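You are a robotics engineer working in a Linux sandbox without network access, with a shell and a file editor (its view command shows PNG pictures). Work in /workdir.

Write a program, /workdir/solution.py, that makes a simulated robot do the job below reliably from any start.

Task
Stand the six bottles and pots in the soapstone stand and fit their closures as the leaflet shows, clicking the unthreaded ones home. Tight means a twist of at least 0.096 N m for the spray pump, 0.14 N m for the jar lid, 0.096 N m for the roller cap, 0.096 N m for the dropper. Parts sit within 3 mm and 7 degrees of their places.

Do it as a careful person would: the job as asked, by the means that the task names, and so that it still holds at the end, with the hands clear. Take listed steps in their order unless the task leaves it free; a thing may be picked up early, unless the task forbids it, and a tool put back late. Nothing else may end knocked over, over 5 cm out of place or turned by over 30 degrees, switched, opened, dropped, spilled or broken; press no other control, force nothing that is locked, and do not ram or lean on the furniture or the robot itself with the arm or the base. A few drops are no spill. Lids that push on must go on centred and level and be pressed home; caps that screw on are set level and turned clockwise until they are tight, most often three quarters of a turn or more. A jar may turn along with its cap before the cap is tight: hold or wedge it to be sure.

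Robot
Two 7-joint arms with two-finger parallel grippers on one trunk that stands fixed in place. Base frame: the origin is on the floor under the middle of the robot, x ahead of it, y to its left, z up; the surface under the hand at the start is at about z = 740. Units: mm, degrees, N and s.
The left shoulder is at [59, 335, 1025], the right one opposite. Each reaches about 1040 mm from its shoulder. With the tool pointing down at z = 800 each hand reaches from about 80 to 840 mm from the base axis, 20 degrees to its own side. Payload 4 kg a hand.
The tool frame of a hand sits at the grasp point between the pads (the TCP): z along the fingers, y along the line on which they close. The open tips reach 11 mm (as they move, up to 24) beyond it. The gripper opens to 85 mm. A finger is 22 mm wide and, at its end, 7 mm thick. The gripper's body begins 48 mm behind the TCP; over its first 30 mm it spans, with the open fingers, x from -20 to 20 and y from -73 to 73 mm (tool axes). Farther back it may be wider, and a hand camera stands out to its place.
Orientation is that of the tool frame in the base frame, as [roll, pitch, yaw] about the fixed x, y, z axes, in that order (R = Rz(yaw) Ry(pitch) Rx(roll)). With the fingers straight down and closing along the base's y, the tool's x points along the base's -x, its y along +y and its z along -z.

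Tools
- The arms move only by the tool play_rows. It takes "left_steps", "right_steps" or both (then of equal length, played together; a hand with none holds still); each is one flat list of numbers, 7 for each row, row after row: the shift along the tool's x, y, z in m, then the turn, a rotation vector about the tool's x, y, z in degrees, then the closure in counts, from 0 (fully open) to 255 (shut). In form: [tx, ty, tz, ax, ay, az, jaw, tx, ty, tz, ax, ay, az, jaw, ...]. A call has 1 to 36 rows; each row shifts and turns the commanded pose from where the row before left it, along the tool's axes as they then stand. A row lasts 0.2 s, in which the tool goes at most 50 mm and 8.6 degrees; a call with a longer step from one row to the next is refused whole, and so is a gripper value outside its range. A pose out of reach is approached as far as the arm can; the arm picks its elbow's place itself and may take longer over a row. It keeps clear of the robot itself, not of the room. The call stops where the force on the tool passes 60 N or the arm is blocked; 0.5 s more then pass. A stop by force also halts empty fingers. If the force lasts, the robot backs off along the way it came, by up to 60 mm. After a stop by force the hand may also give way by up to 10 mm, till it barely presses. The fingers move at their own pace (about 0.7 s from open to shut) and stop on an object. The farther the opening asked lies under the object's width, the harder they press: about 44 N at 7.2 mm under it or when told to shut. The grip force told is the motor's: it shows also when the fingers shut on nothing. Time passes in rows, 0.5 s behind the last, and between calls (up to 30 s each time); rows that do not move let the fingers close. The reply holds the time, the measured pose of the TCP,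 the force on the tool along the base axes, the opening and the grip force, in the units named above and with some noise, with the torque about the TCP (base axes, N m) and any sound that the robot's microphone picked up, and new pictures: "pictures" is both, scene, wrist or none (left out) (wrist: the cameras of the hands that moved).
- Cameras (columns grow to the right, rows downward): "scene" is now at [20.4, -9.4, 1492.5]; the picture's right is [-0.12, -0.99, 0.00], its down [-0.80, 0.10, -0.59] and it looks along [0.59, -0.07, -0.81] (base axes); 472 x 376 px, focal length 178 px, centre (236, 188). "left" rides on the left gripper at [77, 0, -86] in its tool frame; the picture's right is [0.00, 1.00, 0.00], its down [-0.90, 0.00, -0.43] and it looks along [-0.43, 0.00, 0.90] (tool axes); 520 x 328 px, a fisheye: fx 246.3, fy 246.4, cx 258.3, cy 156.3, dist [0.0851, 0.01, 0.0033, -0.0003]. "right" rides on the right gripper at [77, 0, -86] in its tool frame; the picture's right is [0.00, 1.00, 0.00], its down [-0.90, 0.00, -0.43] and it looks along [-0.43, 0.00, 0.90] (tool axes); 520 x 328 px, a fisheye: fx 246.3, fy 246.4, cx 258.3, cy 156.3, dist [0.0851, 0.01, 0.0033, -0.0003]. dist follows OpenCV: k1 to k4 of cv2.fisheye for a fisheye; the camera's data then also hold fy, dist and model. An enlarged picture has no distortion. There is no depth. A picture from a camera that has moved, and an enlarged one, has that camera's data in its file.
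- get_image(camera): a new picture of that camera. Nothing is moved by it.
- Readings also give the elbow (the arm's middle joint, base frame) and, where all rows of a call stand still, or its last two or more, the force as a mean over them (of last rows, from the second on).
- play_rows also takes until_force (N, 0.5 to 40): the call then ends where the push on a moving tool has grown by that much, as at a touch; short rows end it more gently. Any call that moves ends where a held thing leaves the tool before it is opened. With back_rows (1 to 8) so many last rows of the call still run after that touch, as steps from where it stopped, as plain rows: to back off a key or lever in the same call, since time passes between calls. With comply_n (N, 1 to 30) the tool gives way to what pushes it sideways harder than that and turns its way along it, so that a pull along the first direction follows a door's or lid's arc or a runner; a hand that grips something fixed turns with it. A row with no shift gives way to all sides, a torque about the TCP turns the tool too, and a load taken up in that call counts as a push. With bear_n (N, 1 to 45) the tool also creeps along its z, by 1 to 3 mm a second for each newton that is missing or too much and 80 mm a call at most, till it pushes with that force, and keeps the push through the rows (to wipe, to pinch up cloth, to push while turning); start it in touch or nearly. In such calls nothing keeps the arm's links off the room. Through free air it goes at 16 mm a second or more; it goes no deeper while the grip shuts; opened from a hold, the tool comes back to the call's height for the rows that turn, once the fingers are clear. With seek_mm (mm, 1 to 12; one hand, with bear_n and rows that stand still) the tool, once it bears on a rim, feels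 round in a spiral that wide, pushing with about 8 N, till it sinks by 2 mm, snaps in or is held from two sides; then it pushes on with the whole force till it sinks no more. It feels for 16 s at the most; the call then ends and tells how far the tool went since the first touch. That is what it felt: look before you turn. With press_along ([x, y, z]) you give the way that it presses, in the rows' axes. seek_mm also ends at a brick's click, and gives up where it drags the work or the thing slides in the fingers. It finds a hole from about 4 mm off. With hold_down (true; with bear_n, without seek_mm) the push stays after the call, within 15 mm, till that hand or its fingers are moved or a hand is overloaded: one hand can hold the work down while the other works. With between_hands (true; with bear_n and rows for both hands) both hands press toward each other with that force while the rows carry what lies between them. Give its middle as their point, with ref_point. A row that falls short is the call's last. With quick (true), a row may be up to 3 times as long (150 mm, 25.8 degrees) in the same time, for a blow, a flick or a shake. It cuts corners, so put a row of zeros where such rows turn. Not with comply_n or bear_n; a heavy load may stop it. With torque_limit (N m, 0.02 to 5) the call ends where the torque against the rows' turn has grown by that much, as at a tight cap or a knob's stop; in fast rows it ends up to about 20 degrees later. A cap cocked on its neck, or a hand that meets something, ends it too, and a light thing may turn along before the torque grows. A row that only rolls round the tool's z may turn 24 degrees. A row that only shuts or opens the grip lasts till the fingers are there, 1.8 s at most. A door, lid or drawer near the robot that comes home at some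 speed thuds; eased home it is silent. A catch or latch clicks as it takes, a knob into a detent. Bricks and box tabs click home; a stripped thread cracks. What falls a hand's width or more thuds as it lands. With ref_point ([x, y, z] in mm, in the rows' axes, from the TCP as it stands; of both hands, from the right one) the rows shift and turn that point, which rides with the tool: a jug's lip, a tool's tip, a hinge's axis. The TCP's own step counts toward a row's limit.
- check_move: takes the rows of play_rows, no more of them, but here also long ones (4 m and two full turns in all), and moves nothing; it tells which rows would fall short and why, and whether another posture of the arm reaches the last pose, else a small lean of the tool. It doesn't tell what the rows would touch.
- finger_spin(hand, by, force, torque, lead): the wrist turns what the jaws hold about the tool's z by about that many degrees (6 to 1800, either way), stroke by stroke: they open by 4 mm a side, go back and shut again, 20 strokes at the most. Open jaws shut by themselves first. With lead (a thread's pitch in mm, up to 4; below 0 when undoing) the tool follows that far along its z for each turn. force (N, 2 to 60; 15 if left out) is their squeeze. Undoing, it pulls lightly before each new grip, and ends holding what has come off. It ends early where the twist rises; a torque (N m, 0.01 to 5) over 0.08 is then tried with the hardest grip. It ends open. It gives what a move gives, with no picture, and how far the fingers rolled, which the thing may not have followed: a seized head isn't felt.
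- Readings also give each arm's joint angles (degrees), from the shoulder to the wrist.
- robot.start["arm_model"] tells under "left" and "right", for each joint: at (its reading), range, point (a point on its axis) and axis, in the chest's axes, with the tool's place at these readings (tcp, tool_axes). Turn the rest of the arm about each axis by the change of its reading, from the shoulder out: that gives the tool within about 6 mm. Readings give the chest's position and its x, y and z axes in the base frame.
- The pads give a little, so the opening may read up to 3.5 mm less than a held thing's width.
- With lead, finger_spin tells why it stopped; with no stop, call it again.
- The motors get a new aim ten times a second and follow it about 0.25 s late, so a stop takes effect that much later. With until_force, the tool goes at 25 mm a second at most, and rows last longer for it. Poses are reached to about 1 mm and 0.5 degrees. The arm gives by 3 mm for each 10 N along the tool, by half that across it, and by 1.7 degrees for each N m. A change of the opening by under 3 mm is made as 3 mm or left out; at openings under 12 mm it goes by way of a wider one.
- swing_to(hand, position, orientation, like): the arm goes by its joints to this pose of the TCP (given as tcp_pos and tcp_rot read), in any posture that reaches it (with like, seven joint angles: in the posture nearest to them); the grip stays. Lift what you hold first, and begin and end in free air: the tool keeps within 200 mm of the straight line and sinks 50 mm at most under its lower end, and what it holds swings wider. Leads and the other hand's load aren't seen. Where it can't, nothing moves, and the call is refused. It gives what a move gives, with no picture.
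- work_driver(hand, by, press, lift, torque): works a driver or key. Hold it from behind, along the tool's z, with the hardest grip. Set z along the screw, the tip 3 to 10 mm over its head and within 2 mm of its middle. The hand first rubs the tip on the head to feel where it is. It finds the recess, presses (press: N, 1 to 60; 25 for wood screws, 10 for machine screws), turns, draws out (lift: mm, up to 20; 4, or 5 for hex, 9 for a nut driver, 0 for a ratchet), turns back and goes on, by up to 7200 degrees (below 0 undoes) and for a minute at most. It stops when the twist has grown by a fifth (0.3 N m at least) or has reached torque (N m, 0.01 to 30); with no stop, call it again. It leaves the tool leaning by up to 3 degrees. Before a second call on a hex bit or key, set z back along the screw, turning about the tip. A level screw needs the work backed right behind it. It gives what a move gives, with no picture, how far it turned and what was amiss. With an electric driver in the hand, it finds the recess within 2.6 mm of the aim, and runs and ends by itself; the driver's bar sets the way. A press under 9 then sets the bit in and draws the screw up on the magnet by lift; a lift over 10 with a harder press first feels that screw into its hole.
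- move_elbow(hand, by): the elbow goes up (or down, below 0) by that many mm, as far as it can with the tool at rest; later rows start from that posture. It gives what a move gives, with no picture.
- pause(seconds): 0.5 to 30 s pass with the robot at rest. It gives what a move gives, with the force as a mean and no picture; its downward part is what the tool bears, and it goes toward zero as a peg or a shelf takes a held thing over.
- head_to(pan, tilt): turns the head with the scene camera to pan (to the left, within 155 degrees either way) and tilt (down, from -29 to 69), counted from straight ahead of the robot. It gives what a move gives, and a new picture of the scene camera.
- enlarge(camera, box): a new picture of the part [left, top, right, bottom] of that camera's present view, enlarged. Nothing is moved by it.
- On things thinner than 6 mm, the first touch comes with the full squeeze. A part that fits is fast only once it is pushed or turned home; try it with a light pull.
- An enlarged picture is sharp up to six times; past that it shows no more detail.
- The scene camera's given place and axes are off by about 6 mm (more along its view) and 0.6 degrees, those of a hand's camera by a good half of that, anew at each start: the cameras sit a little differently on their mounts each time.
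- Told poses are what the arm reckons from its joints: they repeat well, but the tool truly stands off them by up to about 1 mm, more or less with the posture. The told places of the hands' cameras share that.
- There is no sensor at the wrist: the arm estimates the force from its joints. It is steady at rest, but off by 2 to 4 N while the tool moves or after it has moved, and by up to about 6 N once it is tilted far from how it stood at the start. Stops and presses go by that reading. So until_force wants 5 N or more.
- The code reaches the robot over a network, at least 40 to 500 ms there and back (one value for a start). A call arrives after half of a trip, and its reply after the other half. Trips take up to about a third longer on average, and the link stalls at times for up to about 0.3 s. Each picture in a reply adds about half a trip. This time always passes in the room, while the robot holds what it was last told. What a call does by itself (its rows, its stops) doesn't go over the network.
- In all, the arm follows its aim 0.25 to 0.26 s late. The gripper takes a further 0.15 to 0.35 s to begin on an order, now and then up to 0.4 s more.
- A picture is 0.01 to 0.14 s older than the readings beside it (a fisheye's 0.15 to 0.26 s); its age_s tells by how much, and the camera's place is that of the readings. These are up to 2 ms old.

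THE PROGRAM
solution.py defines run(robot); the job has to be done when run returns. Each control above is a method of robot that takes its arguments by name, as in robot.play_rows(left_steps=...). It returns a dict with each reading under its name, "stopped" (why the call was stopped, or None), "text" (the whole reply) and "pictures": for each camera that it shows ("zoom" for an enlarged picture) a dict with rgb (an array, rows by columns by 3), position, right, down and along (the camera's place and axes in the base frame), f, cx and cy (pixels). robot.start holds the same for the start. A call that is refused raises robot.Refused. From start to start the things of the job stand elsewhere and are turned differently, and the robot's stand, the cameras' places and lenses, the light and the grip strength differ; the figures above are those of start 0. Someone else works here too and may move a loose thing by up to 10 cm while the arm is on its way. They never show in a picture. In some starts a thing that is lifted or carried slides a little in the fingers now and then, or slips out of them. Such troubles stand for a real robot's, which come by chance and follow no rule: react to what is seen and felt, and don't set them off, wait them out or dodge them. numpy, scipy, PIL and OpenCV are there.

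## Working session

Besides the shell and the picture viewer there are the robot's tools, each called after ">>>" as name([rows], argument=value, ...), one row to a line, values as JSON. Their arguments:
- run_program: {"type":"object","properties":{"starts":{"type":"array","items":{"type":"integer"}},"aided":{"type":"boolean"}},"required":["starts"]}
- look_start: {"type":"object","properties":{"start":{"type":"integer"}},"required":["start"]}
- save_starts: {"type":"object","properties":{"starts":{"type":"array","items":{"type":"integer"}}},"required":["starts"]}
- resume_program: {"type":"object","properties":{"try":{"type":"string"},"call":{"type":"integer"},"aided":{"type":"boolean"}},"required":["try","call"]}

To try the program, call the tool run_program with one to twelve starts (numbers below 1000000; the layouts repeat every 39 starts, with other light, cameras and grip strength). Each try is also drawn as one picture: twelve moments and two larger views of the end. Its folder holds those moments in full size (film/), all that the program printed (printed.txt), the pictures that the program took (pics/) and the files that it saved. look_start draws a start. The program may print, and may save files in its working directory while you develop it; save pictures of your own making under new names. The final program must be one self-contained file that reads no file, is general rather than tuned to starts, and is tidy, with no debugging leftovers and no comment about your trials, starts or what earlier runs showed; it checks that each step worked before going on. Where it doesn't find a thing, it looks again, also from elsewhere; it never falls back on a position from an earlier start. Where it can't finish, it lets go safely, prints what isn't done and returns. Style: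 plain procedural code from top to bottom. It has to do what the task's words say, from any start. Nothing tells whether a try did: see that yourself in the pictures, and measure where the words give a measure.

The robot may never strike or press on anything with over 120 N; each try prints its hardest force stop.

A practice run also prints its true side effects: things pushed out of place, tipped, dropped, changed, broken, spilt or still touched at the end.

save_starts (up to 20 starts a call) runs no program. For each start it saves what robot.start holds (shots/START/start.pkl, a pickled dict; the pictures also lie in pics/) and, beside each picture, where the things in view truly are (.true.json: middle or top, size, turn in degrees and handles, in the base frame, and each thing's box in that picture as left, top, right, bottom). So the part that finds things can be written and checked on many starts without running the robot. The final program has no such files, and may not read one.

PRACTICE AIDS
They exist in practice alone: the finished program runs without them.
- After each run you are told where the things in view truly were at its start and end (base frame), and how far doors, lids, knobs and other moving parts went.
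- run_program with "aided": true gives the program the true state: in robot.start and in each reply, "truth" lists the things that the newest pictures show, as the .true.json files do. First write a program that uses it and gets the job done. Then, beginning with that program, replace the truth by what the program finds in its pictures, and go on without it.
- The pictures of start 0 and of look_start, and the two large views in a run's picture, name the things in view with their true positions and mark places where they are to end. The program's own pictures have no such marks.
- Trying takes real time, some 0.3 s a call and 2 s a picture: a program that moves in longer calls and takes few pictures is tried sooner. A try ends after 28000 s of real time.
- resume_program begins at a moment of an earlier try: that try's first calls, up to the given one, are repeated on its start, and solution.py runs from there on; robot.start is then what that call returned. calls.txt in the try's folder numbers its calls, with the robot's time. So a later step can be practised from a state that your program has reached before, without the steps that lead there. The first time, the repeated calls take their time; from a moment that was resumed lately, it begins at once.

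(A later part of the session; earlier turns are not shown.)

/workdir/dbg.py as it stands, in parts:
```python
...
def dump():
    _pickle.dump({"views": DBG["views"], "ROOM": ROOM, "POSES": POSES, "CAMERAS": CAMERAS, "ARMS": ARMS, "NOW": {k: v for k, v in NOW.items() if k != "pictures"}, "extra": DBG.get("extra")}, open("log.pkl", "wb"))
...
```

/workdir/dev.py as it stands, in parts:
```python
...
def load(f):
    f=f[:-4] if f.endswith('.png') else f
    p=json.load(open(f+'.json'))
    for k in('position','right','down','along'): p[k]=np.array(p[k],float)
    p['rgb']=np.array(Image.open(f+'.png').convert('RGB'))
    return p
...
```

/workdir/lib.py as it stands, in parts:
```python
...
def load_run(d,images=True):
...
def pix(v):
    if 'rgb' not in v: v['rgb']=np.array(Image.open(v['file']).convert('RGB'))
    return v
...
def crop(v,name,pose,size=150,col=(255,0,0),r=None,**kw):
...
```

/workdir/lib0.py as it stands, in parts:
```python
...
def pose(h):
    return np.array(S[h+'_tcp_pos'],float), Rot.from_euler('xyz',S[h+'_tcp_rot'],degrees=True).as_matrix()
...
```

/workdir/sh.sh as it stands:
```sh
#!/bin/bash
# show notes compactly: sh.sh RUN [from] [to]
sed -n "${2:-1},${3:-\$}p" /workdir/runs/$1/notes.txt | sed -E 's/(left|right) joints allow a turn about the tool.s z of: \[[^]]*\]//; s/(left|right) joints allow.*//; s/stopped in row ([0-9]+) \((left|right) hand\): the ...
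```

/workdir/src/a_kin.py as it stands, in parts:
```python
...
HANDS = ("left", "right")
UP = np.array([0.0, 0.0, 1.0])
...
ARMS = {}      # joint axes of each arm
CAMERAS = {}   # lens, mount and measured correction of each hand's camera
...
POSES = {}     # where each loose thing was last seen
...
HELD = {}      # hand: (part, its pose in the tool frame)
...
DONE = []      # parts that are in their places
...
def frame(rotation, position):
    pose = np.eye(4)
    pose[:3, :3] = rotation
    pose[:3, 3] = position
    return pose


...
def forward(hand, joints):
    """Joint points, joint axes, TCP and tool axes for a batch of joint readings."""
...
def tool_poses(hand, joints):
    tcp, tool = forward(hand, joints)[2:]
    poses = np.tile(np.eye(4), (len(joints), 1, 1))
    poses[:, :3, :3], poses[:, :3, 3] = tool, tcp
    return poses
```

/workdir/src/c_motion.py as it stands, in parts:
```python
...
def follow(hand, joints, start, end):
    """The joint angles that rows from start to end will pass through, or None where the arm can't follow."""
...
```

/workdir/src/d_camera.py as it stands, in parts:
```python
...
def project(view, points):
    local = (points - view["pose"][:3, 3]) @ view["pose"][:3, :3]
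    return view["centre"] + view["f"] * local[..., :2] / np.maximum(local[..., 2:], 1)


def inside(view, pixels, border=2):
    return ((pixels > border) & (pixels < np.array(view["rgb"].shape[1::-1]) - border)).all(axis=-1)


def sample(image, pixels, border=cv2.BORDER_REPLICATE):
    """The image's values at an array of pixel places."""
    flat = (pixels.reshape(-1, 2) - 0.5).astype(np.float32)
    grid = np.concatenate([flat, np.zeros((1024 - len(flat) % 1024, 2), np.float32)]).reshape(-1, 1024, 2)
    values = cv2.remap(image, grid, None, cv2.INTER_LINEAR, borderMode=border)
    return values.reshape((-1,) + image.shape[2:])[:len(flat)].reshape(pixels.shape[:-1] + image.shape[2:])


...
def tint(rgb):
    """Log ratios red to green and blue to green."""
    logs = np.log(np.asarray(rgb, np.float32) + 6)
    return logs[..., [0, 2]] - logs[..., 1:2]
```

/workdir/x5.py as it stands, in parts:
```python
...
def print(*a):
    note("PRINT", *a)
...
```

View /tmp/a.png

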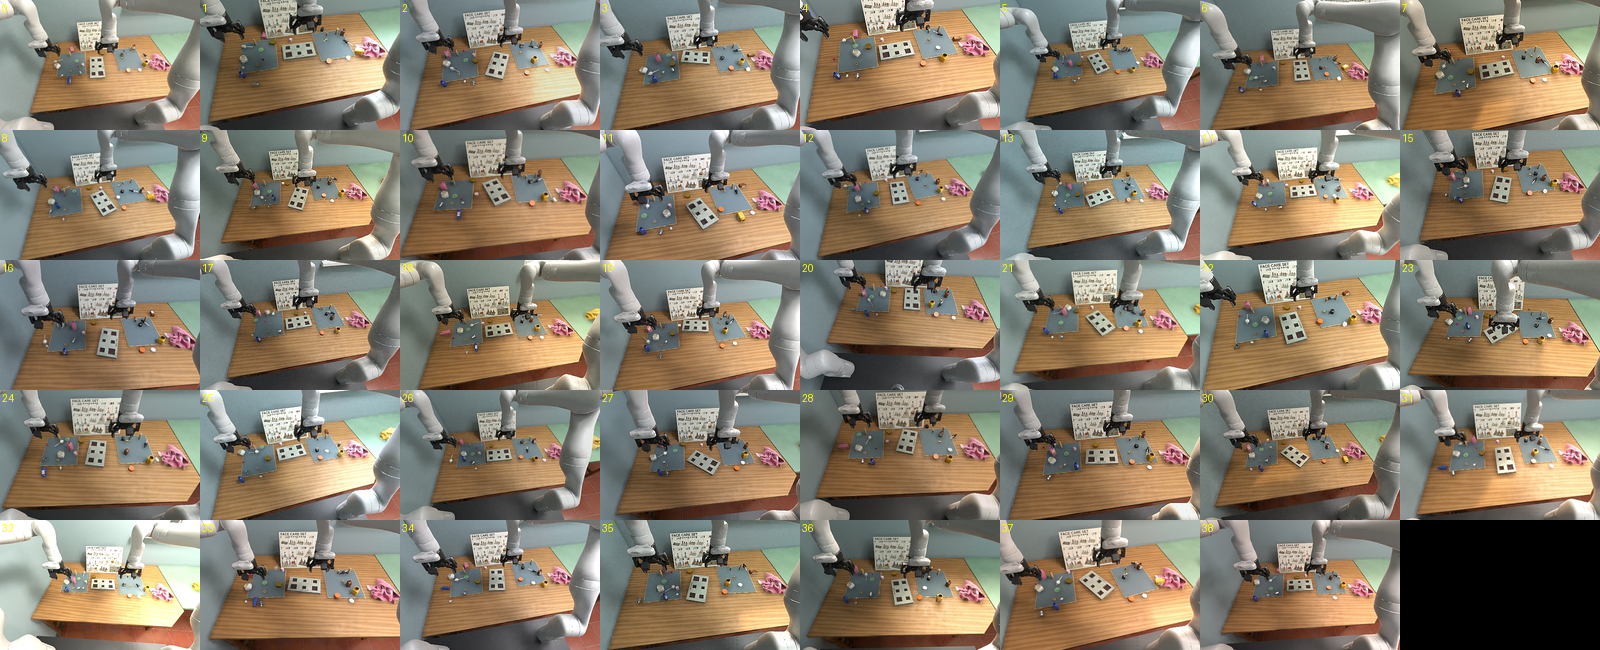

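```bash
cd /workdir && W=200 ./sh.sh 021_start4 | head -24; awk '$1>=160 && $1<=182' runs/021_start4/trace.txt | cut -c1-200; python3 - <<'E'
exec(open('lib.py').read())
L=load_run('021_start4',False);V=L['views']
ids=[i for i,v in enumerate(V) if v['hand']=='right' and v['tag']=='survey'][-8:]+[i for i,v in enumerate(V) if v['tag']=='almond oil bottle'][:7]
print(ids,len(V))
ims=[cv2.resize(pix(V[i])['rgb'],(300,300)) for i in ids]
Image.fromarray(np.vstack([np.hstack(ims[k:k+5]) for k in (0,5,10)])).save('/tmp/a.png')
E
```

```text
150 205s v66 missing ()
164 255s v70 inspect almond oil bottle 0.56 <[602.3 -570.2 756.1] t90.0> (0.56 0.56)
164 255s v70 plan almond oil bottle r c5.6 w32 pl13 pick40 put50 tipz23
171 273s v71 last look almond oil bottle 0.49 [-0.59 0.35 -0.2 ] [0.24 0.1 -0.01]
172 276s v71 arrive [-0.19 -0.39 0.15] [-0.02 0.03 0.1 ]
173 278s v71 grip almond oil bottle 32.00 32.10 20.00 (-0.90 -1.30 5.10)
176 280s v72 hold almond oil bottle 0.51 0.51 [-0.31 0.19 -0.35] [0.11 -0.72 0.04] 32.10
180 290s v72 REFUSED [-22.7 46.8 0.5 84. 57.1 8.1 -39. ] [-15.73 38.86 1.57 104.06 87.26 -26.23 -33.88] (right)
187 300s v73 hold almond oil bottle 0.65 0.65 [0.38 0.12 0.54] [0.16 0.65 0.13] 32.10
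189 304s v73 put down 11.42 [0.92 -0.19 -0.6 ]
203 318s v77 inspect almond oil bottle 0.64 <[405.5 -140.5 739.7] t0.1> (0.64 0.64)
203 318s v77 plan almond oil bottle r c1.6 w32 pl13 pick20 put20 tipz24 None
209 326s v78 last look almond oil bottle 0.65 [-0.24 0.06 -0.09] [-0.09 -0.08 0.09]
210 330s v78 arrive [0.48 -0.25 -0.52] [0.28 -0.01 0. ]
211 331s v78 grip almond oil bottle 32.00 32.10 20.00 (-0.10 -1.70 2.20)
214 334s v79 hold almond oil bottle 0.52 0.52 [-0.25 0.15 -0. ] [-0.07 0.15 -0.04] 32.10
220 341s v80 hold almond oil bottle 0.47 0.47 [-0.03 -0.09 0.19] [-0.07 0.01 -0.04] 32.10
220 341s v80 seat almond oil bottle (0.85 0.11) [-0.17 0.12 0. ] [-0. -0. 0.01]
223 348s v80 down [-0.48 0.03 0.03] [-0.4 -1.4 2.2] 32.10 False
234 361s v83 seated almond oil bottle 0.65 (0.55 -0.41 0.62) -0.03
234 361s v83 TRUE almond oil bottle (619.00 -182.00 784.00) (750.00 818.00) 0 seat 0.00
249 389s v87 inspect roller bottle 0.68 <[431.9 318.2 740.5] t0.1> (0.68 0.68)
249 389s v87 plan roller bottle l c1.9 w26 pl13 pick0 put0 tipz20 None
255 397s v88 last look roller bottle 0.55 [0.2 -0.36 0.07] [-0.06 -0.18 -0.04]
161 252.8 play r  [ 466.8 -678.3  793.2] F[-1.1 -0.7  2.4] w85.0/85 g0.4 J[-57.  45.   3. 114.  87. -36. -35.]  
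162 253.7 play r  [ 467.7 -679.5  795.9] F[-0.5 -2.6  2.1] w85.0/85 g0.0 J[-57.  44.   3. 115.  87. -35. -35.]  
165 259.0 play r  [ 467.3 -678.7  795.5] F[-0.9 -1.5  2.1] w45.1/45 g0.0 J[-57.  44.   3. 115.  86. -36. -33.]  
166 262.9 swin r  [ 632.1 -574.5  950.1] F[-1.2 -1.6  1.9] w45.1/45 g0.1 J[-14.  29.   2. 100.  42.  23. -30.]  
167 266.7 swin r  [ 419.8 -129.9 1080.4] F[ 1.2 -1.3  2.1] w45.1/45 g0.1 J[ 28.  14.  -1.  84.   0.  82. -29.]  
168 269.1 swin r  [ 622.  -321.4  973.8] F[-1.3 -1.6  3.7] w45.1/45 g0.0 J[ -8.  48.  -0.  50. -16.  95. -41.]  
169 271.7 swin r  [ 597.1 -637.5  804.8] F[-1.  -2.1  3.8] w45.1/45 g0.2 J[-44.  82.   0.  16. -31. 108. -53.]  
172 276.2 play r {'until_force': 9} [ 599.6 -607.2  770.1] F[-0.5 -1.5  2.3] w45.1/45 g0.2 J[-42.  78.   0.  30. -30.  97. -48.]  
173 278.1 play r  [ 599.7 -607.4  770.5] F[-0.9 -1.3  5.1] w32.1/28 g20.0 J[-42.  78.   0.  30. -30.  97. -48.]  
174 279.4 play r  [ 599.6 -607.7  794.8] F[-1.2  0.5  2.1] w32.1/28 g20.0 J[-42.  76.   0.  31. -30.  99. -49.]  
177 282.5 play r  [ 599.  -607.9  904.2] F[-0.9 -0.9  3.1] w32.1/28 g20.2 J[-42.  70.  -1.  24. -32. 109. -56.]  
178 285.1 swin r  [ 604.3 -705.7  819.6] F[-1.5 -0.7  2.8] w32.1/28 g19.7 J[-36.  62.   1.  45.  -3.  75. -50.]  
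179 287.6 swin r  [ 653.4 -771.9  846.6] F[ 0.6 -0.5  1.9] w32.1/28 g20.0 J[-28.  55.   3.  64.  25.  42. -43.]  
180 290.3 swin r  [ 746.8 -660.7  889.6] F[ 0.2  0.9 -0.6] w32.1/28 g19.6 J[-23.  47.   0.  84.  57.   8. -39.]  
181 292.1 swin r  [ 752.9 -531.5  890.2] F[ 0.5 -1.9  0.7] w32.1/28 g19.5 J[-20.  43.   0.  94.  69.  -8. -33.]  
182 293.8 swin r  [ 698.1 -382.8  881.6] F[-1.4 -1.9  0. ] w32.1/28 g20.1 J[-16.  39.   1. 104.  87. -26. -34.]  
[58, 59, 60, 61, 62, 63, 64, 65, 66, 67, 68, 69, 70, 71, 72] 361
```

View /tmp/a.png

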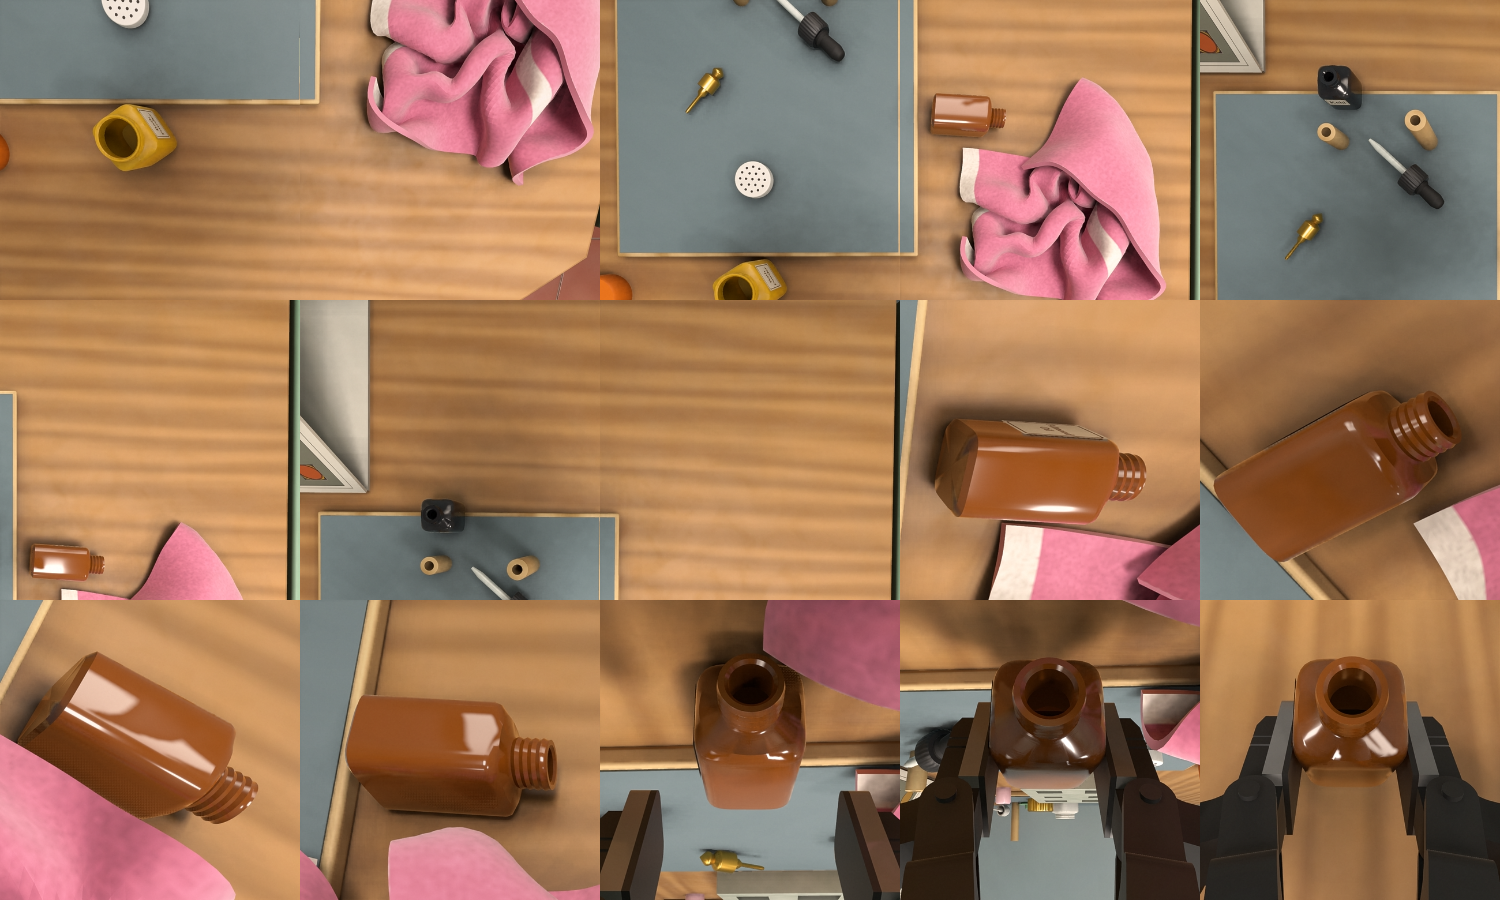

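```bash
cd /workdir && cat > t60.py <<'E'
exec(open('lib.py').read())
def sviews(d):
    L=load_run(d,False);V=L['views'];W=[]
    for h in HANDS:
        A=[v for v in V[:66] if v['hand']==h and v['tag']=='survey'][7:]
        for v in A: v['pose']=v['told']@CAMERAS[h]['fix'];pix(v)
        W+=A
    C=pickle.load(open(f'runs/{d}/checks.pkl','rb'))[0][2]
    for k in('POSES','ROOM'): globals()[k].clear();globals()[k].update(C[k])
    DONE.clear();HELD.clear()
    return W
if __name__=='__main__' and sys.argv[0]=='t60.py':
  rows=[]
  for s in (4,8,23):
    W=[v for v in sviews(f'021_start{s}') if v['hand']=='right']
    g=np.stack(np.meshgrid(np.arange(300,750,1.5),np.arange(-900,-450,1.5),indexing='ij'),-1)
    best=np.full(g.shape[:2],9e9);H=np.zeros(g.shape[:2]);pic=np.zeros(g.shape[:2]+(3,))
    for z in range(0,110,3):
        P=np.dstack([g,np.full(g.shape[:2],740+z)]);S=[];M=[]
        for v in W:
            p=project(v,P);m=inside(v,p)
            if m.any():
                a=sample(v['rgb'],p).astype('f4');S.append(a);M.append(m)
        S=np.array(S);M=np.array(M)[...,None];n=M.sum(0);mean=(S*M).sum(0)/np.maximum(n,1)
        G=np.log(S.sum(-1)+20);G=G-np.array([cv2.GaussianBlur(x,(0,0),5) for x in G]);Gm=(G*M[...,0]).sum(0)/np.maximum(n[...,0],1)
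        var=((G-Gm)**2*M[...,0]).sum(0)/np.maximum(n[...,0]-1,1)+(n[...,0]<2)
        var=cv2.GaussianBlur(var.astype('f4'),(0,0),4)
        b=var<best;best[b]=var[b];H[b]=z;pic[b]=mean[b]
    t=tint(pic)-CAMERAS['right']['white'];pink=(t[...,1]>0.05)&(t[...,0]>.3)
    print(s,np.percentile(H[pink],[10,50,75,90,97,99]),np.percentile(t[pink],[2,20,50,80,98],axis=0).T)
    rows.append(np.hstack([pic.astype('u1'),cv2.applyColorMap((H*2.55).clip(0,255).astype('u1'),cv2.COLORMAP_JET)[...,::-1]*pink[...,None]])[::-1,::-1])
  Image.fromarray(np.vstack(rows).astype('u1')).save('/tmp/a.png')
E
python3 t60.py
```

```text
4 [  0.   9.  30.  42.  60. 105.] [[0.32 0.42 0.5  0.57 0.81]
 [0.15 0.2  0.24 0.26 0.31]]
8 [ 0.  6. 27. 36. 54. 57.] [[0.32 0.42 0.5  0.57 0.8 ]
 [0.14 0.2  0.23 0.26 0.31]]
23 [ 0.  6. 24. 36. 66. 87.] [[0.32 0.43 0.53 0.59 0.87]
 [0.11 0.18 0.22 0.26 0.29]]
```

View /tmp/a.png

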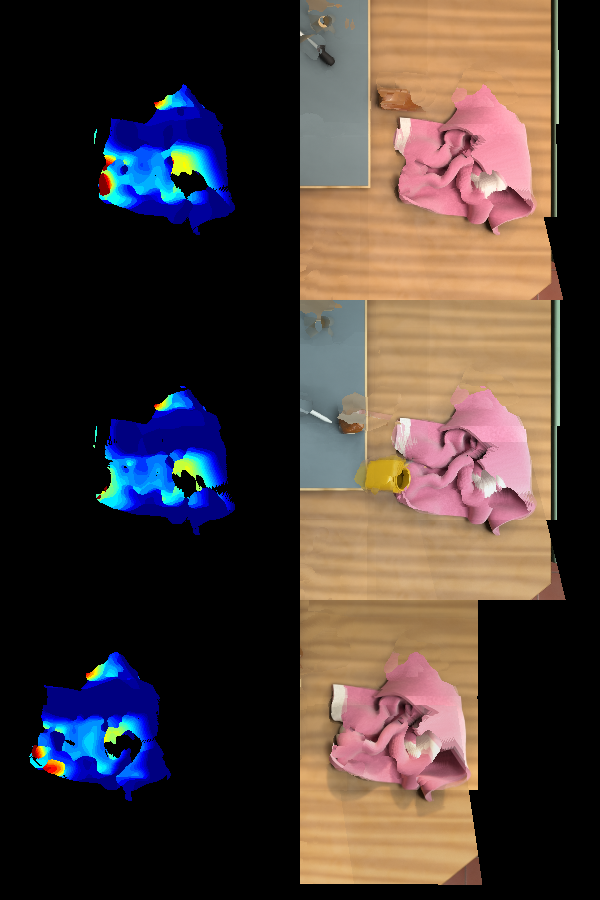

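```bash
cd /workdir && for s in 3 24; do ./sh.sh 021_start$s | grep -E "inspect roller cap" | head -8 | cut -c1-130; done;  ./sh.sh 021_start20 | grep -E "inspect roller cap" | head -5 | cut -c1-130; ./sh.sh 021_start22 | grep -E "inspect roller cap" | cut -c1-130; python3 - <<'E'
exec(open('t60.py').read())
rows=[]
for s,c in ((3,(501,101,750)),(24,(604,331,750)),(20,(527,399,740)),(22,(434,307,740))):
    L=load_run(f'021_start{s}',False);V=L['views'];pose=frame(np.eye(3),c);POSES.clear();POSES['stand']=L['POSES']['stand']
    S=[v for v in V[10:] if v['hand'] and v['tag']=='roller cap' and inside(v,project(v,pose[:3,3]+15*UP),30)]
    S.sort(key=lambda v:np.linalg.norm(v['pose'][:3,3]-c)/v['f'])
    Z=[v for v in V[10:66] if v['hand'] and inside(v,project(v,pose[:3,3]+15*UP),30)][-3:]
    ims=[crop(pix(v),'roller cap',pose,190,col=None) for v in (S[:5]+[V[0]]*5)[:5]+(Z+Z)[:3]]
    rows.append(np.hstack(ims))
Image.fromarray(np.vstack(rows)).save('/tmp/a.png')
E
```

```text
166 250s v70 inspect roller cap 0.37 <[561.2 106.5 762.3] t89.9> (0.37 0.37)
798 1303s v206 inspect roller cap 0.29 <[561.2 106.5 762.5] t90.0> (0.29 0.29)
831 1355s v213 inspect roller cap 0.03 <[501.1 101.5 750.5] t0.0> (0.03 0.03)
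858 1399s v222 inspect roller cap 0.02 <[500.9 101.5 750.4] t0.0> (0.02 0.02)
966 1511s v272 inspect roller cap 0.02 <[795.2 20.5 751.2] t90.0> (0.02 -0.02)
1163 1703s v366 inspect roller cap -0.00 <[796.1 -181.5 749.2] t90.3> (-0.01 -0.00)
1191 1745s v375 inspect roller cap -0.01 <[500.8 101.4 750.3] t0.0> (-0.01 -0.01)
1300 1861s v425 inspect roller cap 0.04 <[795.2 51.1 751.2] t90.0> (0.04 0.00)
930 1886s v262 inspect roller cap 0.30 <[516.2 392.8 762. ] t89.9> (0.30 0.30)
962 1950s v269 inspect roller cap 0.07 <[603.5 331.1 750.1] t0.0> (0.07 0.07)
990 2009s v278 inspect roller cap 0.07 <[603.6 330.9 749.9] t0.0> (0.07 0.07)
1005 2037s v282 inspect roller cap -0.21 <[692. 143.5 751.4] t90.0> (-0.46 -0.21)
1017 2057s v286 inspect roller cap -0.25 <[452.2 351.5 751.7] t90.0> (-0.37 -0.25)
1219 2371s v380 inspect roller cap -0.16 <[775. 157.1 752.2] t90.0> (-0.22 -0.16)
1237 2401s v384 inspect roller cap -0.26 <[747.7 339.1 749.8] t90.0> (-0.40 -0.26)
1364 2600s v441 inspect roller cap 0.09 <[603.6 330.9 750. ] t0.0> (0.09 0.09)
874 1308s v273 inspect roller cap -0.27 <[953.5 544.2 744.9] t89.5> (-0.32 -0.27)
973 1416s v319 inspect roller cap -0.10 <[802. 137.5 747.9] t89.9> (-0.11 -0.10)
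1269 1702s v459 inspect roller cap -0.11 <[802.4 127.3 748.2] t94.7> (-0.13 -0.11)
1478 1895s v557 inspect roller cap -0.25 <[949.6 544.6 744.1] t89.7> (-0.33 -0.25)
1580 2007s v603 inspect roller cap 0.01 <[786.5 141.3 745.9] t0.5> (-0.10 0.01)
762 1211s v196 inspect roller cap 0.62 <[434.7 306.6 770.7] t180.0> (0.62 0.62)
803 1273s v203 inspect roller cap 0.50 <[437.7 293.1 752.8] t90.0> (0.50 0.50)
839 1321s v210 inspect roller cap 0.35 <[432.8 286. 740.1] t0.0> (0.35 0.35)Traceback (most recent call last):
  File "<stdin>", line 5, in <module>
  File "/workdir/src/d_camera.py", line 31, in inside
    return ((pixels > border) & (pixels < np.array(view["rgb"].shape[1::-1]) - border)).all(axis=-1)
                                                   ~~~~^^^^^^^
KeyError: 'rgb'
```

View /tmp/a.png

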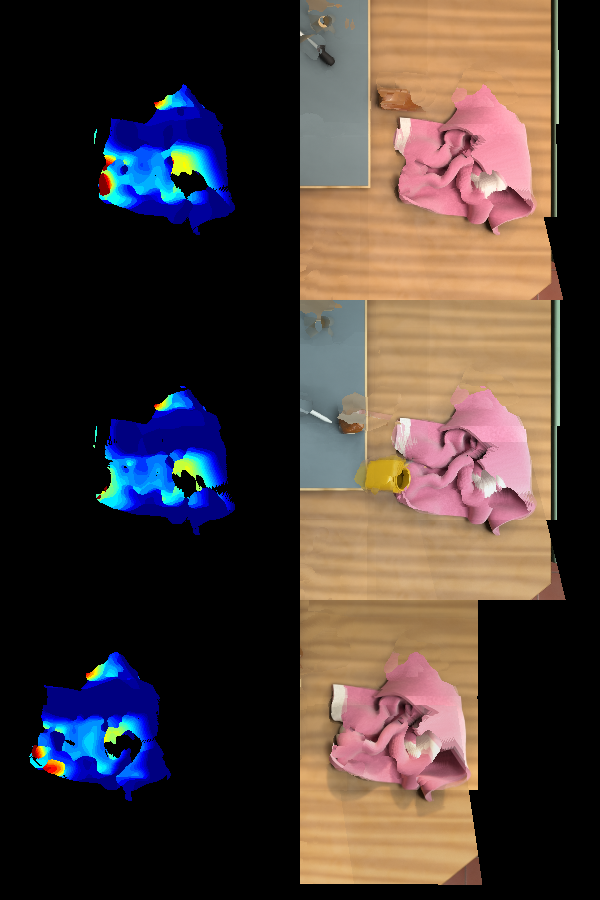

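```bash
cd /workdir && cat >> lib.py <<'E'
class Lazy(dict):
    def __missing__(s,k):
        if k=='rgb': s['rgb']=np.array(Image.open(s['file']).convert('RGB'));return s['rgb']
        raise KeyError(k)
def lazy_run(d):
    L=load_run(d,False);L['views']=[Lazy(v) for v in L['views']];return L
def shows(v,p,b=30):
    q=project(v,np.asarray(p,float));return bool(((q>b)&(q<2*v['centre']-b)).all())
E
python3 - <<'E'
exec(open('t60.py').read())
rows=[]
for s,c in ((3,(501,101,750)),(24,(604,331,750)),(20,(527,399,740)),(22,(433,286,740))):
    L=lazy_run(f'021_start{s}');V=L['views'];pose=frame(np.eye(3),c);POSES.clear();POSES['stand']=L['POSES']['stand']
    S=[v for v in V[10:] if v['hand'] and v['tag']=='roller cap' and shows(v,pose[:3,3]+15*UP)]
    S={3:V[209:213],24:V[265:269],22:V[206:210],20:S[:4]}[s]
    Z=[v for v in (V[10:66] if s==20 else V[230:330]) if v['hand'] and shows(v,pose[:3,3]+15*UP) and v['f']<1200][:4]
    ims=[crop(v,'roller cap',pose,190,col=None) for v in S+(Z+Z+S)[:4]]
    rows.append(np.hstack(ims))
Image.fromarray(np.vstack(rows)).save('/tmp/a.png')
E
```

```text
(no output)
```

View /tmp/a.png

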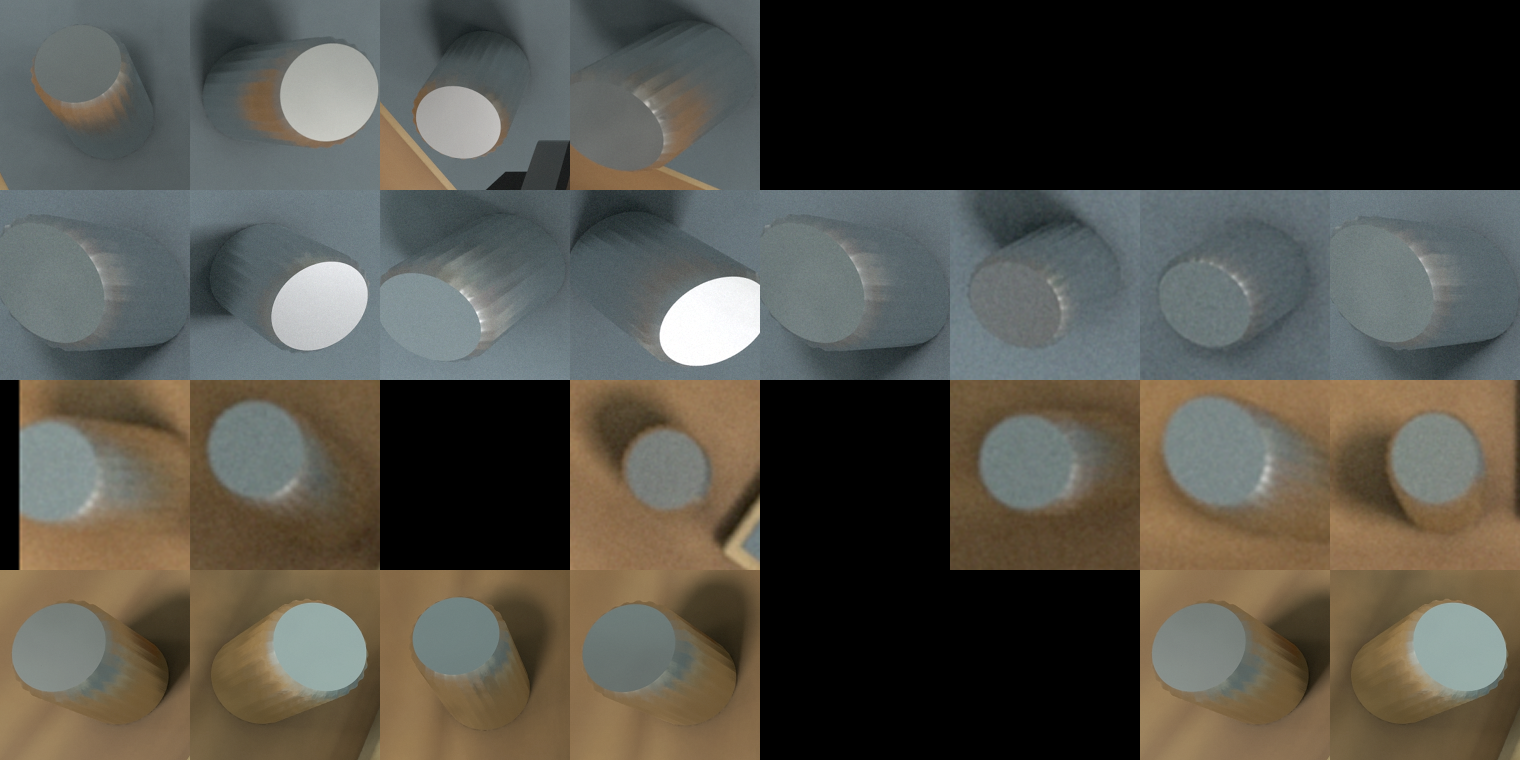

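```bash
cd /workdir && python3 - <<'E'
exec(open('lib.py').read())
for s in range(39):
    T={}
    for f in glob.glob(f'shots/{s}/pics/*.true.json'):
        J=json.load(open(f));J=J if isinstance(J,list) else J.get('things',J)
        T.update({t['name']:t for t in J})
    t=T['roller cap']
    if abs(t['tilt']-90)>8: print(s,t['centre'],t['tilt'])
E
W=200 ./sh.sh 021_start3 | grep -n "inner disc" | head -12; awk '$1>=1915 && $1<=1930' runs/021_start3/trace.txt | cut -c1-330; echo; awk '$1>=655 && $1<=672' runs/021_start15/trace.txt | cut -c1-380; grep leant runs/021_start15/trace.txt | cut -c1-400
```

```text
20 [527.0, 399.0, 755.0] 0
22 [434.0, 307.0, 755.0] 180
246:1911 2618s v682 inspect inner disc 0.84 <[730. 129. 751.3] t0.1> (0.84 0.84)
247:1911 2618s v682 plan inner disc l c3.2 w12 pl13 pick10 put10 tipz6
248:1915 2627s v683 last look inner disc 0.74 [-0.04 0.32 0.19] [0.01 0.04 0. ]
250:1917 2632s v683 grip inner disc 11.60 12.00 40.20 (0.50 2.70 1.50)
251:1920 2634s v684 hold inner disc 0.60 0.60 [-0.16 0.44 -0.21] [0.02 -0.12 0. ] 12.00
252:1925 2641s v684 SETBACK inner disc the left hand did not get there: None
254:1931 2647s v685 hold inner disc 0.63 0.63 [-0.17 -0.06 -0.41] [-0.01 -0.26 -0. ] 12.00
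256:1950 2674s v689 inspect inner disc 0.68 <[730. 129.6 751.5] t0.1> (0.68 0.68)
257:1950 2674s v689 plan inner disc l c3.3 w12 pl13 pick10 put10 tipz6
258:1956 2685s v690 last look inner disc 0.75 [0.11 0.44 0.19] [0.01 0.05 0. ]
260:1958 2689s v690 grip inner disc 11.60 12.00 41.00 (1.10 1.00 1.00)
261:1961 2691s v691 hold inner disc 0.52 0.52 [-0.83 0.13 -0.46] [0.01 0.14 0. ] 12.00
1916 2630.4 play l {'until_force': 9} [729.1 129.7 781.5] F[0.5 2.4 2.2] w24.8/25 g0.1 J[14. 62. -0. 55. -6. 55. 33.]  stops so far: 1
1917 2631.8 play l  [730.2 129.5 781.6] F[0.5 2.7 1.5] w12.0/0 g40.2 J[14. 62. -0. 54. -6. 55. 33.]  stops so far: 1
1918 2632.9 play l  [729.3 129.2 807.1] F[ 1.1  2.  -0.3] w12.0/0 g41.0 J[14. 60. -0. 54. -6. 58. 33.]  stops so far: 1
1921 2635.4 play l  [729.3 129.2 855.9] F[ 0.5  1.4 -0.4] w12.0/0 g40.7 J[14. 57. -0. 51. -5. 64. 32.]  stops so far: 1
1922 2637.3 swin l  [624.8 102.5 857.1] F[2.8 2.  0.1] w12.0/0 g41.0 J[ 18.  46.   0.  74. -10.  54.  55.]  stops so far: 1
1923 2639.2 swin l  [501.3 101.7 854.4] F[ 2.7  1.  -0.2] w12.0/0 g40.3 J[ 21.  35.  -1.  97. -12.  45.  77.]  stops so far: 1
1924 2640.1 play l  [501.4 101.4 811. ] F[-1.5  3.4 12.1] w12.0/0 g41.0 J[ 20.  39.  -2.  99. -13.  38.  78.]  stops so far: 1
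1925 2640.9 play l  [501.4 101.4 811. ] F[-4.3  5.  22.8] w12.0/0 g40.7 J[ 20.  39.  -2.  99. -13.  38.  78.]  stops so far: 1
1927 2643.2 play l  [501.6 101.2 824.5] F[ 1.3  1.7 -2.1] w12.0/0 g40.6 J[ 20.  38.  -2.  99. -12.  40.  78.]  stops so far: 1
1928 2644.1 play l  [501.6 101.4 836.5] F[ 1.6  1.4 -2.4] w12.0/0 g40.4 J[ 20.  37.  -2.  98. -12.  42.  77.]  stops so far: 1
1929 2646.1 play l  [730.9 128.8 806. ] F[ 0.2  1.7 -0.1] w12.0/0 g40.9 J[ 20.  60.  14.  54. -20.  59.  40.]  stops so far: 1

656 1001.3 play l  [379.4 343.8 843.5] F[0.6 1.6 0.2] w23.6/24 g0.1 J[  6.  21.  12. 127.  -8.  33. -49.]  
659 1009.0 swin l  [402.6 291.5 815.9] F[-0.1  1.  -1.2] w23.6/24 g0.1 J[  5.  27.  -1. 124.   1.  30.  52.]  
662 1011.3 play l  [477.6 356.  866.1] F[ 0.   1.5 -0.2] w23.6/24 g0.0 J[ -5.  28.  -2. 107.   1.  45.  63.]  
665 1015.9 play l  [477.1 355.5 865.7] F[ 0.1  1.4 -0.3] w23.6/24 g0.0 J[ -5.  28.  -2. 107.   1.  45.  62.]  
666 1021.4 swin l  [ 419.7  130.  1080.1] F[-0.1  0.5  0.1] w23.6/24 g0.1 J[ 30.  14.   1.  84.  -0.  82. -29.]  
667 1025.5 swin l  [ 661.1  390.  1111.6] F[-0.8  4.2 -1. ] w23.6/24 g0.0 J[ 20.  14.  14. 105.  68.  28.  18.]  
668 1029.6 swin l  [487.7 361.7 918.7] F[1.3 2.4 0.2] w23.6/24 g0.2 J[ 12.  14.  29. 126. 134. -26.  67.]  
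669 1031.4 play l  [483.5 358.  825.3] F[-0.3  2.3  0.3] w23.6/24 g0.0 J[-30.  30. -25. 131. 107.   4.  98.]  the left upper arm leant on something, up to 51 N / hardest press of base, trunk or arm so far: 35 N / stops so far: 1 / stopped in row 3 (left hand): the arm was blocked (upper arm on something outside); the commanded pose is now the measured one
670 1035.0 play l {'until_force': 15} [482.6 359.6 885.1] F[ 0.1  2.1 -1.3] w23.6/24 g0.0 J[  2.  17.  15. 128. 130. -18.  72.]  the left upper arm leant on something, up to 38 N / hardest press of base, trunk or arm so far: 38 N / stops so far: 1
671 1037.3 swin l  [469.1 316.5 843.6] F[ 1.1  1.2 -1.8] w23.6/24 g0.1 J[ 33.  35.  45. 111. 147. -48.  60.]  hardest press of base, trunk or arm so far: 38 N / stops so far: 1
669 1031.4 play l  [483.5 358.  825.3] F[-0.3  2.3  0.3] w23.6/24 g0.0 J[-30.  30. -25. 131. 107.   4.  98.]  the left upper arm leant on something, up to 51 N / hardest press of base, trunk or arm so far: 35 N / stops so far: 1 / stopped in row 3 (left hand): the arm was blocked (upper arm on something outside); the commanded pose is now the measured one
670 1035.0 play l {'until_force': 15} [482.6 359.6 885.1] F[ 0.1  2.1 -1.3] w23.6/24 g0.0 J[  2.  17.  15. 128. 130. -18.  72.]  the left upper arm leant on something, up to 38 N / hardest press of base, trunk or arm so far: 38 N / stops so far: 1
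```

```bash
cd /workdir && cat > t61.py <<'E'
exec(open('lib.py').read())
import re
def trace(d):
    R=[]
    for l in open(f'runs/{d}/trace.txt'):
        m=re.match(r'(\d+) (\S+) (\w+) (\w) (\{.*?\})? ?\[(.*?)\] F\[(.*?)\] w(\S+)/(\S+) g(\S+) J\[(.*?)\](.*)',l)
        if m: R.append(dict(n=int(m[1]),t=float(m[2]),c=m[3],h={'l':'left','r':'right'}[m[4]],o=m[5] or '',p=np.array(m[6].split(),float),f=np.array(m[7].split(),float),w=float(m[8]),j=np.array(m[11].split(),float),x=m[12]))
    return R
if sys.argv[0]=='t61.py':
  out=[]
  for d in sorted(glob.glob('runs/021_*')):
    d=d[5:];L=pickle.load(open(f'runs/{d}/checks.pkl','rb'))[0][2];ARMS.update(L['ARMS']);last={}
    for r in trace(d):
        a=last.get(r['h']);last[r['h']]=r
        if a is None or r['c']!='play' or np.linalg.norm(a['p']-r['p'])<15: continue
        P=tool_poses(r['h'],np.array([a['j'],r['j']]));path=follow(r['h'],a['j'],P[0],P[1])
        if path is None: continue
        e=np.linalg.norm(np.diff(forward(r['h'],np.array([path[-1],r['j']]))[0][:,3],axis=0))
        out.append((e,d,r['n'],r['h'][0],a['j'],r['j'],path[-1].round(),np.linalg.norm(a['p']-r['p']).round()))
  pickle.dump(out,open('/tmp/el.pkl','wb'));E=np.array([o[0] for o in out]);print(len(E),np.percentile(E,[50,90,99,99.7]))
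  for o in sorted(out,key=lambda o:-o[0])[:24]: print(f'{o[0]:.0f}',o[1][9:],o[2],o[3],*[x.astype(int) for x in o[4:7]],o[7])
  print(ARMS['left']['range'])
E
python3 t61.py
```

```text
4492 [ 0.8   2.63  6.05 10.55]
84 15 669 l [ 12  14  29 126 134 -26  67] [-30  30 -25 131 107   4  98] [ -6  27   6 132  84 -12 119] 94.0
28 25 834 l [ 40  66 -41  87  68  96  13] [ 41  47 -38  83  57 105  30] [ 37  50 -46  83  61 109  27] 179.0
20 0 1257 r [  0  50  -9  67  -6  79 145] [ 34  26  12 112  -7  43 102] [ 28  26   3 112  -2  43  97] 165.0
18 22 849 l [  10   32   -6  123 -149  -26   77] [  35   48  -18   66 -157  -74   57] [  38   47  -11   66 -162  -73   60] 339.0
18 25 839 l [ 20  32 -15 102  94 -14 -72] [ 32  42   3 107  56 -28 -35] [ 28  42  -3 107  54 -25 -31] 104.0
18 23 971 r [ 14  21  -1 119 108 -28 -72] [ 17  36   3 125  70 -31 -30] [ 13  36  -2 125  69 -28 -28] 110.0
17 25 826 l [ 42  64 -47  82  66 105  15] [ 44  67 -41  83  66  99  14] [ 42  69 -45  83  69 102  13] 49.0
15 23 24 l [ 32  27   7  84 -24  62  74] [  0  68 -15  43 -32  91 117] [  2  67  -8  43 -38  93 119] 179.0
14 24 1006 l [ 34  41   0 123 -85 -35  26] [  32   43   -7  106 -122  -56   38] [  35   43   -3  106 -124  -54   40] 26.0
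14 24 23 l [ 31  27   7  84 -23  62  74] [  0  67 -15  44 -31  91 118] [  2  66  -9  44 -36  92 120] 179.0
13 24 1893 l [ -5   1  14 120  -8  55  58] [-10 -10  -9 102  -1  97   2] [  0 -10  -1 102   0  97   0] 191.0
13 5 950 r [  53   84  -13   60  -88 -105   36] [  54   70  -10   68  -91 -104   41] [  52   70  -14   68  -88 -106   41] 111.0
12 24 1744 l [ 34  40   0 123 -85 -36  27] [  33   44   -7  106 -122  -55   37] [  35   44   -4  106 -124  -53   38] 26.0
11 24 1156 l [ -8   1  11 120  -8  55  59] [-11 -10 -10 102  -1  97   2] [ -3 -10  -4 102   0  97   0] 192.0
10 24 1567 r [-11   3  -7 124  24  34 -49] [ -4  20  -2 101  22  40 -46] [ -8  20  -8 101  25  41 -49] 140.0
10 15 749 l [ 20  30 -21 108  84 -12 -59] [ 36  40   1 114  50 -29 -28] [ 34  40  -2 114  48 -28 -25] 103.0
10 3 288 l [  4 -10   3 102   0  97  -1] [  9  40 -12  80   9  61  38] [11 40 -8 80  6 61 40] 428.0
10 3 820 r [ 31  46  -1 125  33 -42  -6] [ 13  38 -14 121  56 -18 -20] [ 15  38 -11 121  58 -19 -23] 81.0
9 24 189 r [-10   3  -6 123  23  34 -48] [ -4  20  -1 101  21  39 -46] [ -8  20  -6 101  24  40 -49] 139.0
9 24 1934 r [-11   3  -6 124  24  34 -48] [ -4  20  -2 101  22  40 -47] [ -8  20  -7 101  25  41 -49] 141.0
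9 15 767 l [ 34  38   2 120  48 -33 -22] [ 22  27 -15 122  66 -11 -42] [ 24  27 -12 122  68 -12 -45] 69.0
8 0 111 r [ 41   7   6 119  23  36 -52] [ 26  21   1  99  16  38 -35] [ 29  21   5  99  13  38 -33] 139.0
8 22 112 r [ 40   5   6 121  22  35 -50] [ 25  20   2 101  15  37 -33] [ 28  20   6 101  12  37 -31] 140.0
7 25 109 r [ 43   6   6 120  24  37 -55] [ 27  20   2 100  16  38 -36] [ 30  20   6 100  14  38 -34] 140.0
[[-175.  175.]
 [-126.  126.]
 [-175.  175.]
 [   2.  145.]
 [-175.  175.]
 [-117.  117.]
 [-175.  175.]]
```

```bash
cd /workdir && W=150 ./sh.sh 021_start22 | sed -n 1,24p; python3 - <<'E'
exec(open('t60.py').read())
L=lazy_run('021_start22');V=L['views']
S=[v for v in V if v['tag']=='almond oil bottle']
ims=[cv2.resize(v['rgb'],(220,220)) for v in S][:21]
ims+=[ims[0]*0]*(-len(ims)%7)
Image.fromarray(np.vstack([np.hstack(ims[k:k+7]) for k in range(0,len(ims),7)])).save('/tmp/a.png')
E
```

```text
151 187s v66 missing ()
165 231s v70 inspect almond oil bottle 0.59 <[760.4 -571.4 755.9] t90.1> (0.59 0.59)
165 231s v70 plan almond oil bottle r c2.8 w32 pl13 pick20 put20 tipz34
169 247s v71 last look almond oil bottle 0.42 [-0.52 0.77 -0.24] [-0.12 0.07 -0. ]
170 250s v71 arrive [0.37 -0.09 0.62] [-0.15 -0.03 0.18]
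171 251s v71 grip almond oil bottle 32.00 31.90 18.60 (-1.30 -0.80 -0.40)
174 254s v72 hold almond oil bottle 0.45 0.45 [-0.52 -0.05 0.1 ] [-0.03 -0.18 0.05] 31.90
181 267s v73 hold almond oil bottle 0.42 0.42 [0.02 0.21 0.51] [0.01 0.05 0.1 ] 31.90
183 272s v73 put down 10.59 [0.24 0.18 -1.41]
197 285s v77 inspect almond oil bottle 0.62 <[425.8 -354.5 754.9] t90.0> (0.62 0.62)
197 285s v77 plan almond oil bottle l c10.5 w32 pl13 pick40 put50 tipz23
203 302s v78 last look almond oil bottle 0.39 [0.44 -0.3 0.15] [-0. -0.03 -0. ]
204 305s v78 arrive [-0.86 0.37 0.51] [-0.11 0.41 -0.18]
205 306s v78 grip almond oil bottle 32.00 31.90 18.80 (-0.40 -0.10 0.80)
208 309s v79 hold almond oil bottle 0.30 0.30 [-0.28 -0.02 -0.89] [-0.01 -0.77 0. ] 31.90
217 325s v80 hold almond oil bottle 0.32 0.32 [-1.34 0.46 -0.59] [0.22 -0.26 -0.24] 31.90
219 329s v80 put down 12.77 [-0.62 -0.52 0.83]
235 351s v84 inspect almond oil bottle 0.75 <[400.2 -338. 738.5] t0.2> (0.75 0.75)
235 351s v84 plan almond oil bottle r c2.2 w32 pl13 pick10 put10 tipz22 None
241 365s v85 last look almond oil bottle 0.51 [-0.24 0.02 0.01] [-0. 0.07 -0.06]
242 368s v85 arrive [-0.47 -0.42 -0.65] [-0.03 0.2 0.22]
243 370s v85 grip almond oil bottle 32.00 31.90 18.30 (0.00 0.70 0.00)
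246 372s v86 hold almond oil bottle 0.38 0.38 [-0.86 0.28 -0.47] [0.16 -0.58 -0.04] 31.90
253 386s v87 hold almond oil bottle 0.34 0.34 [0.2 0.01 -0.03] [0. -0.04 -0.02] 31.90
```

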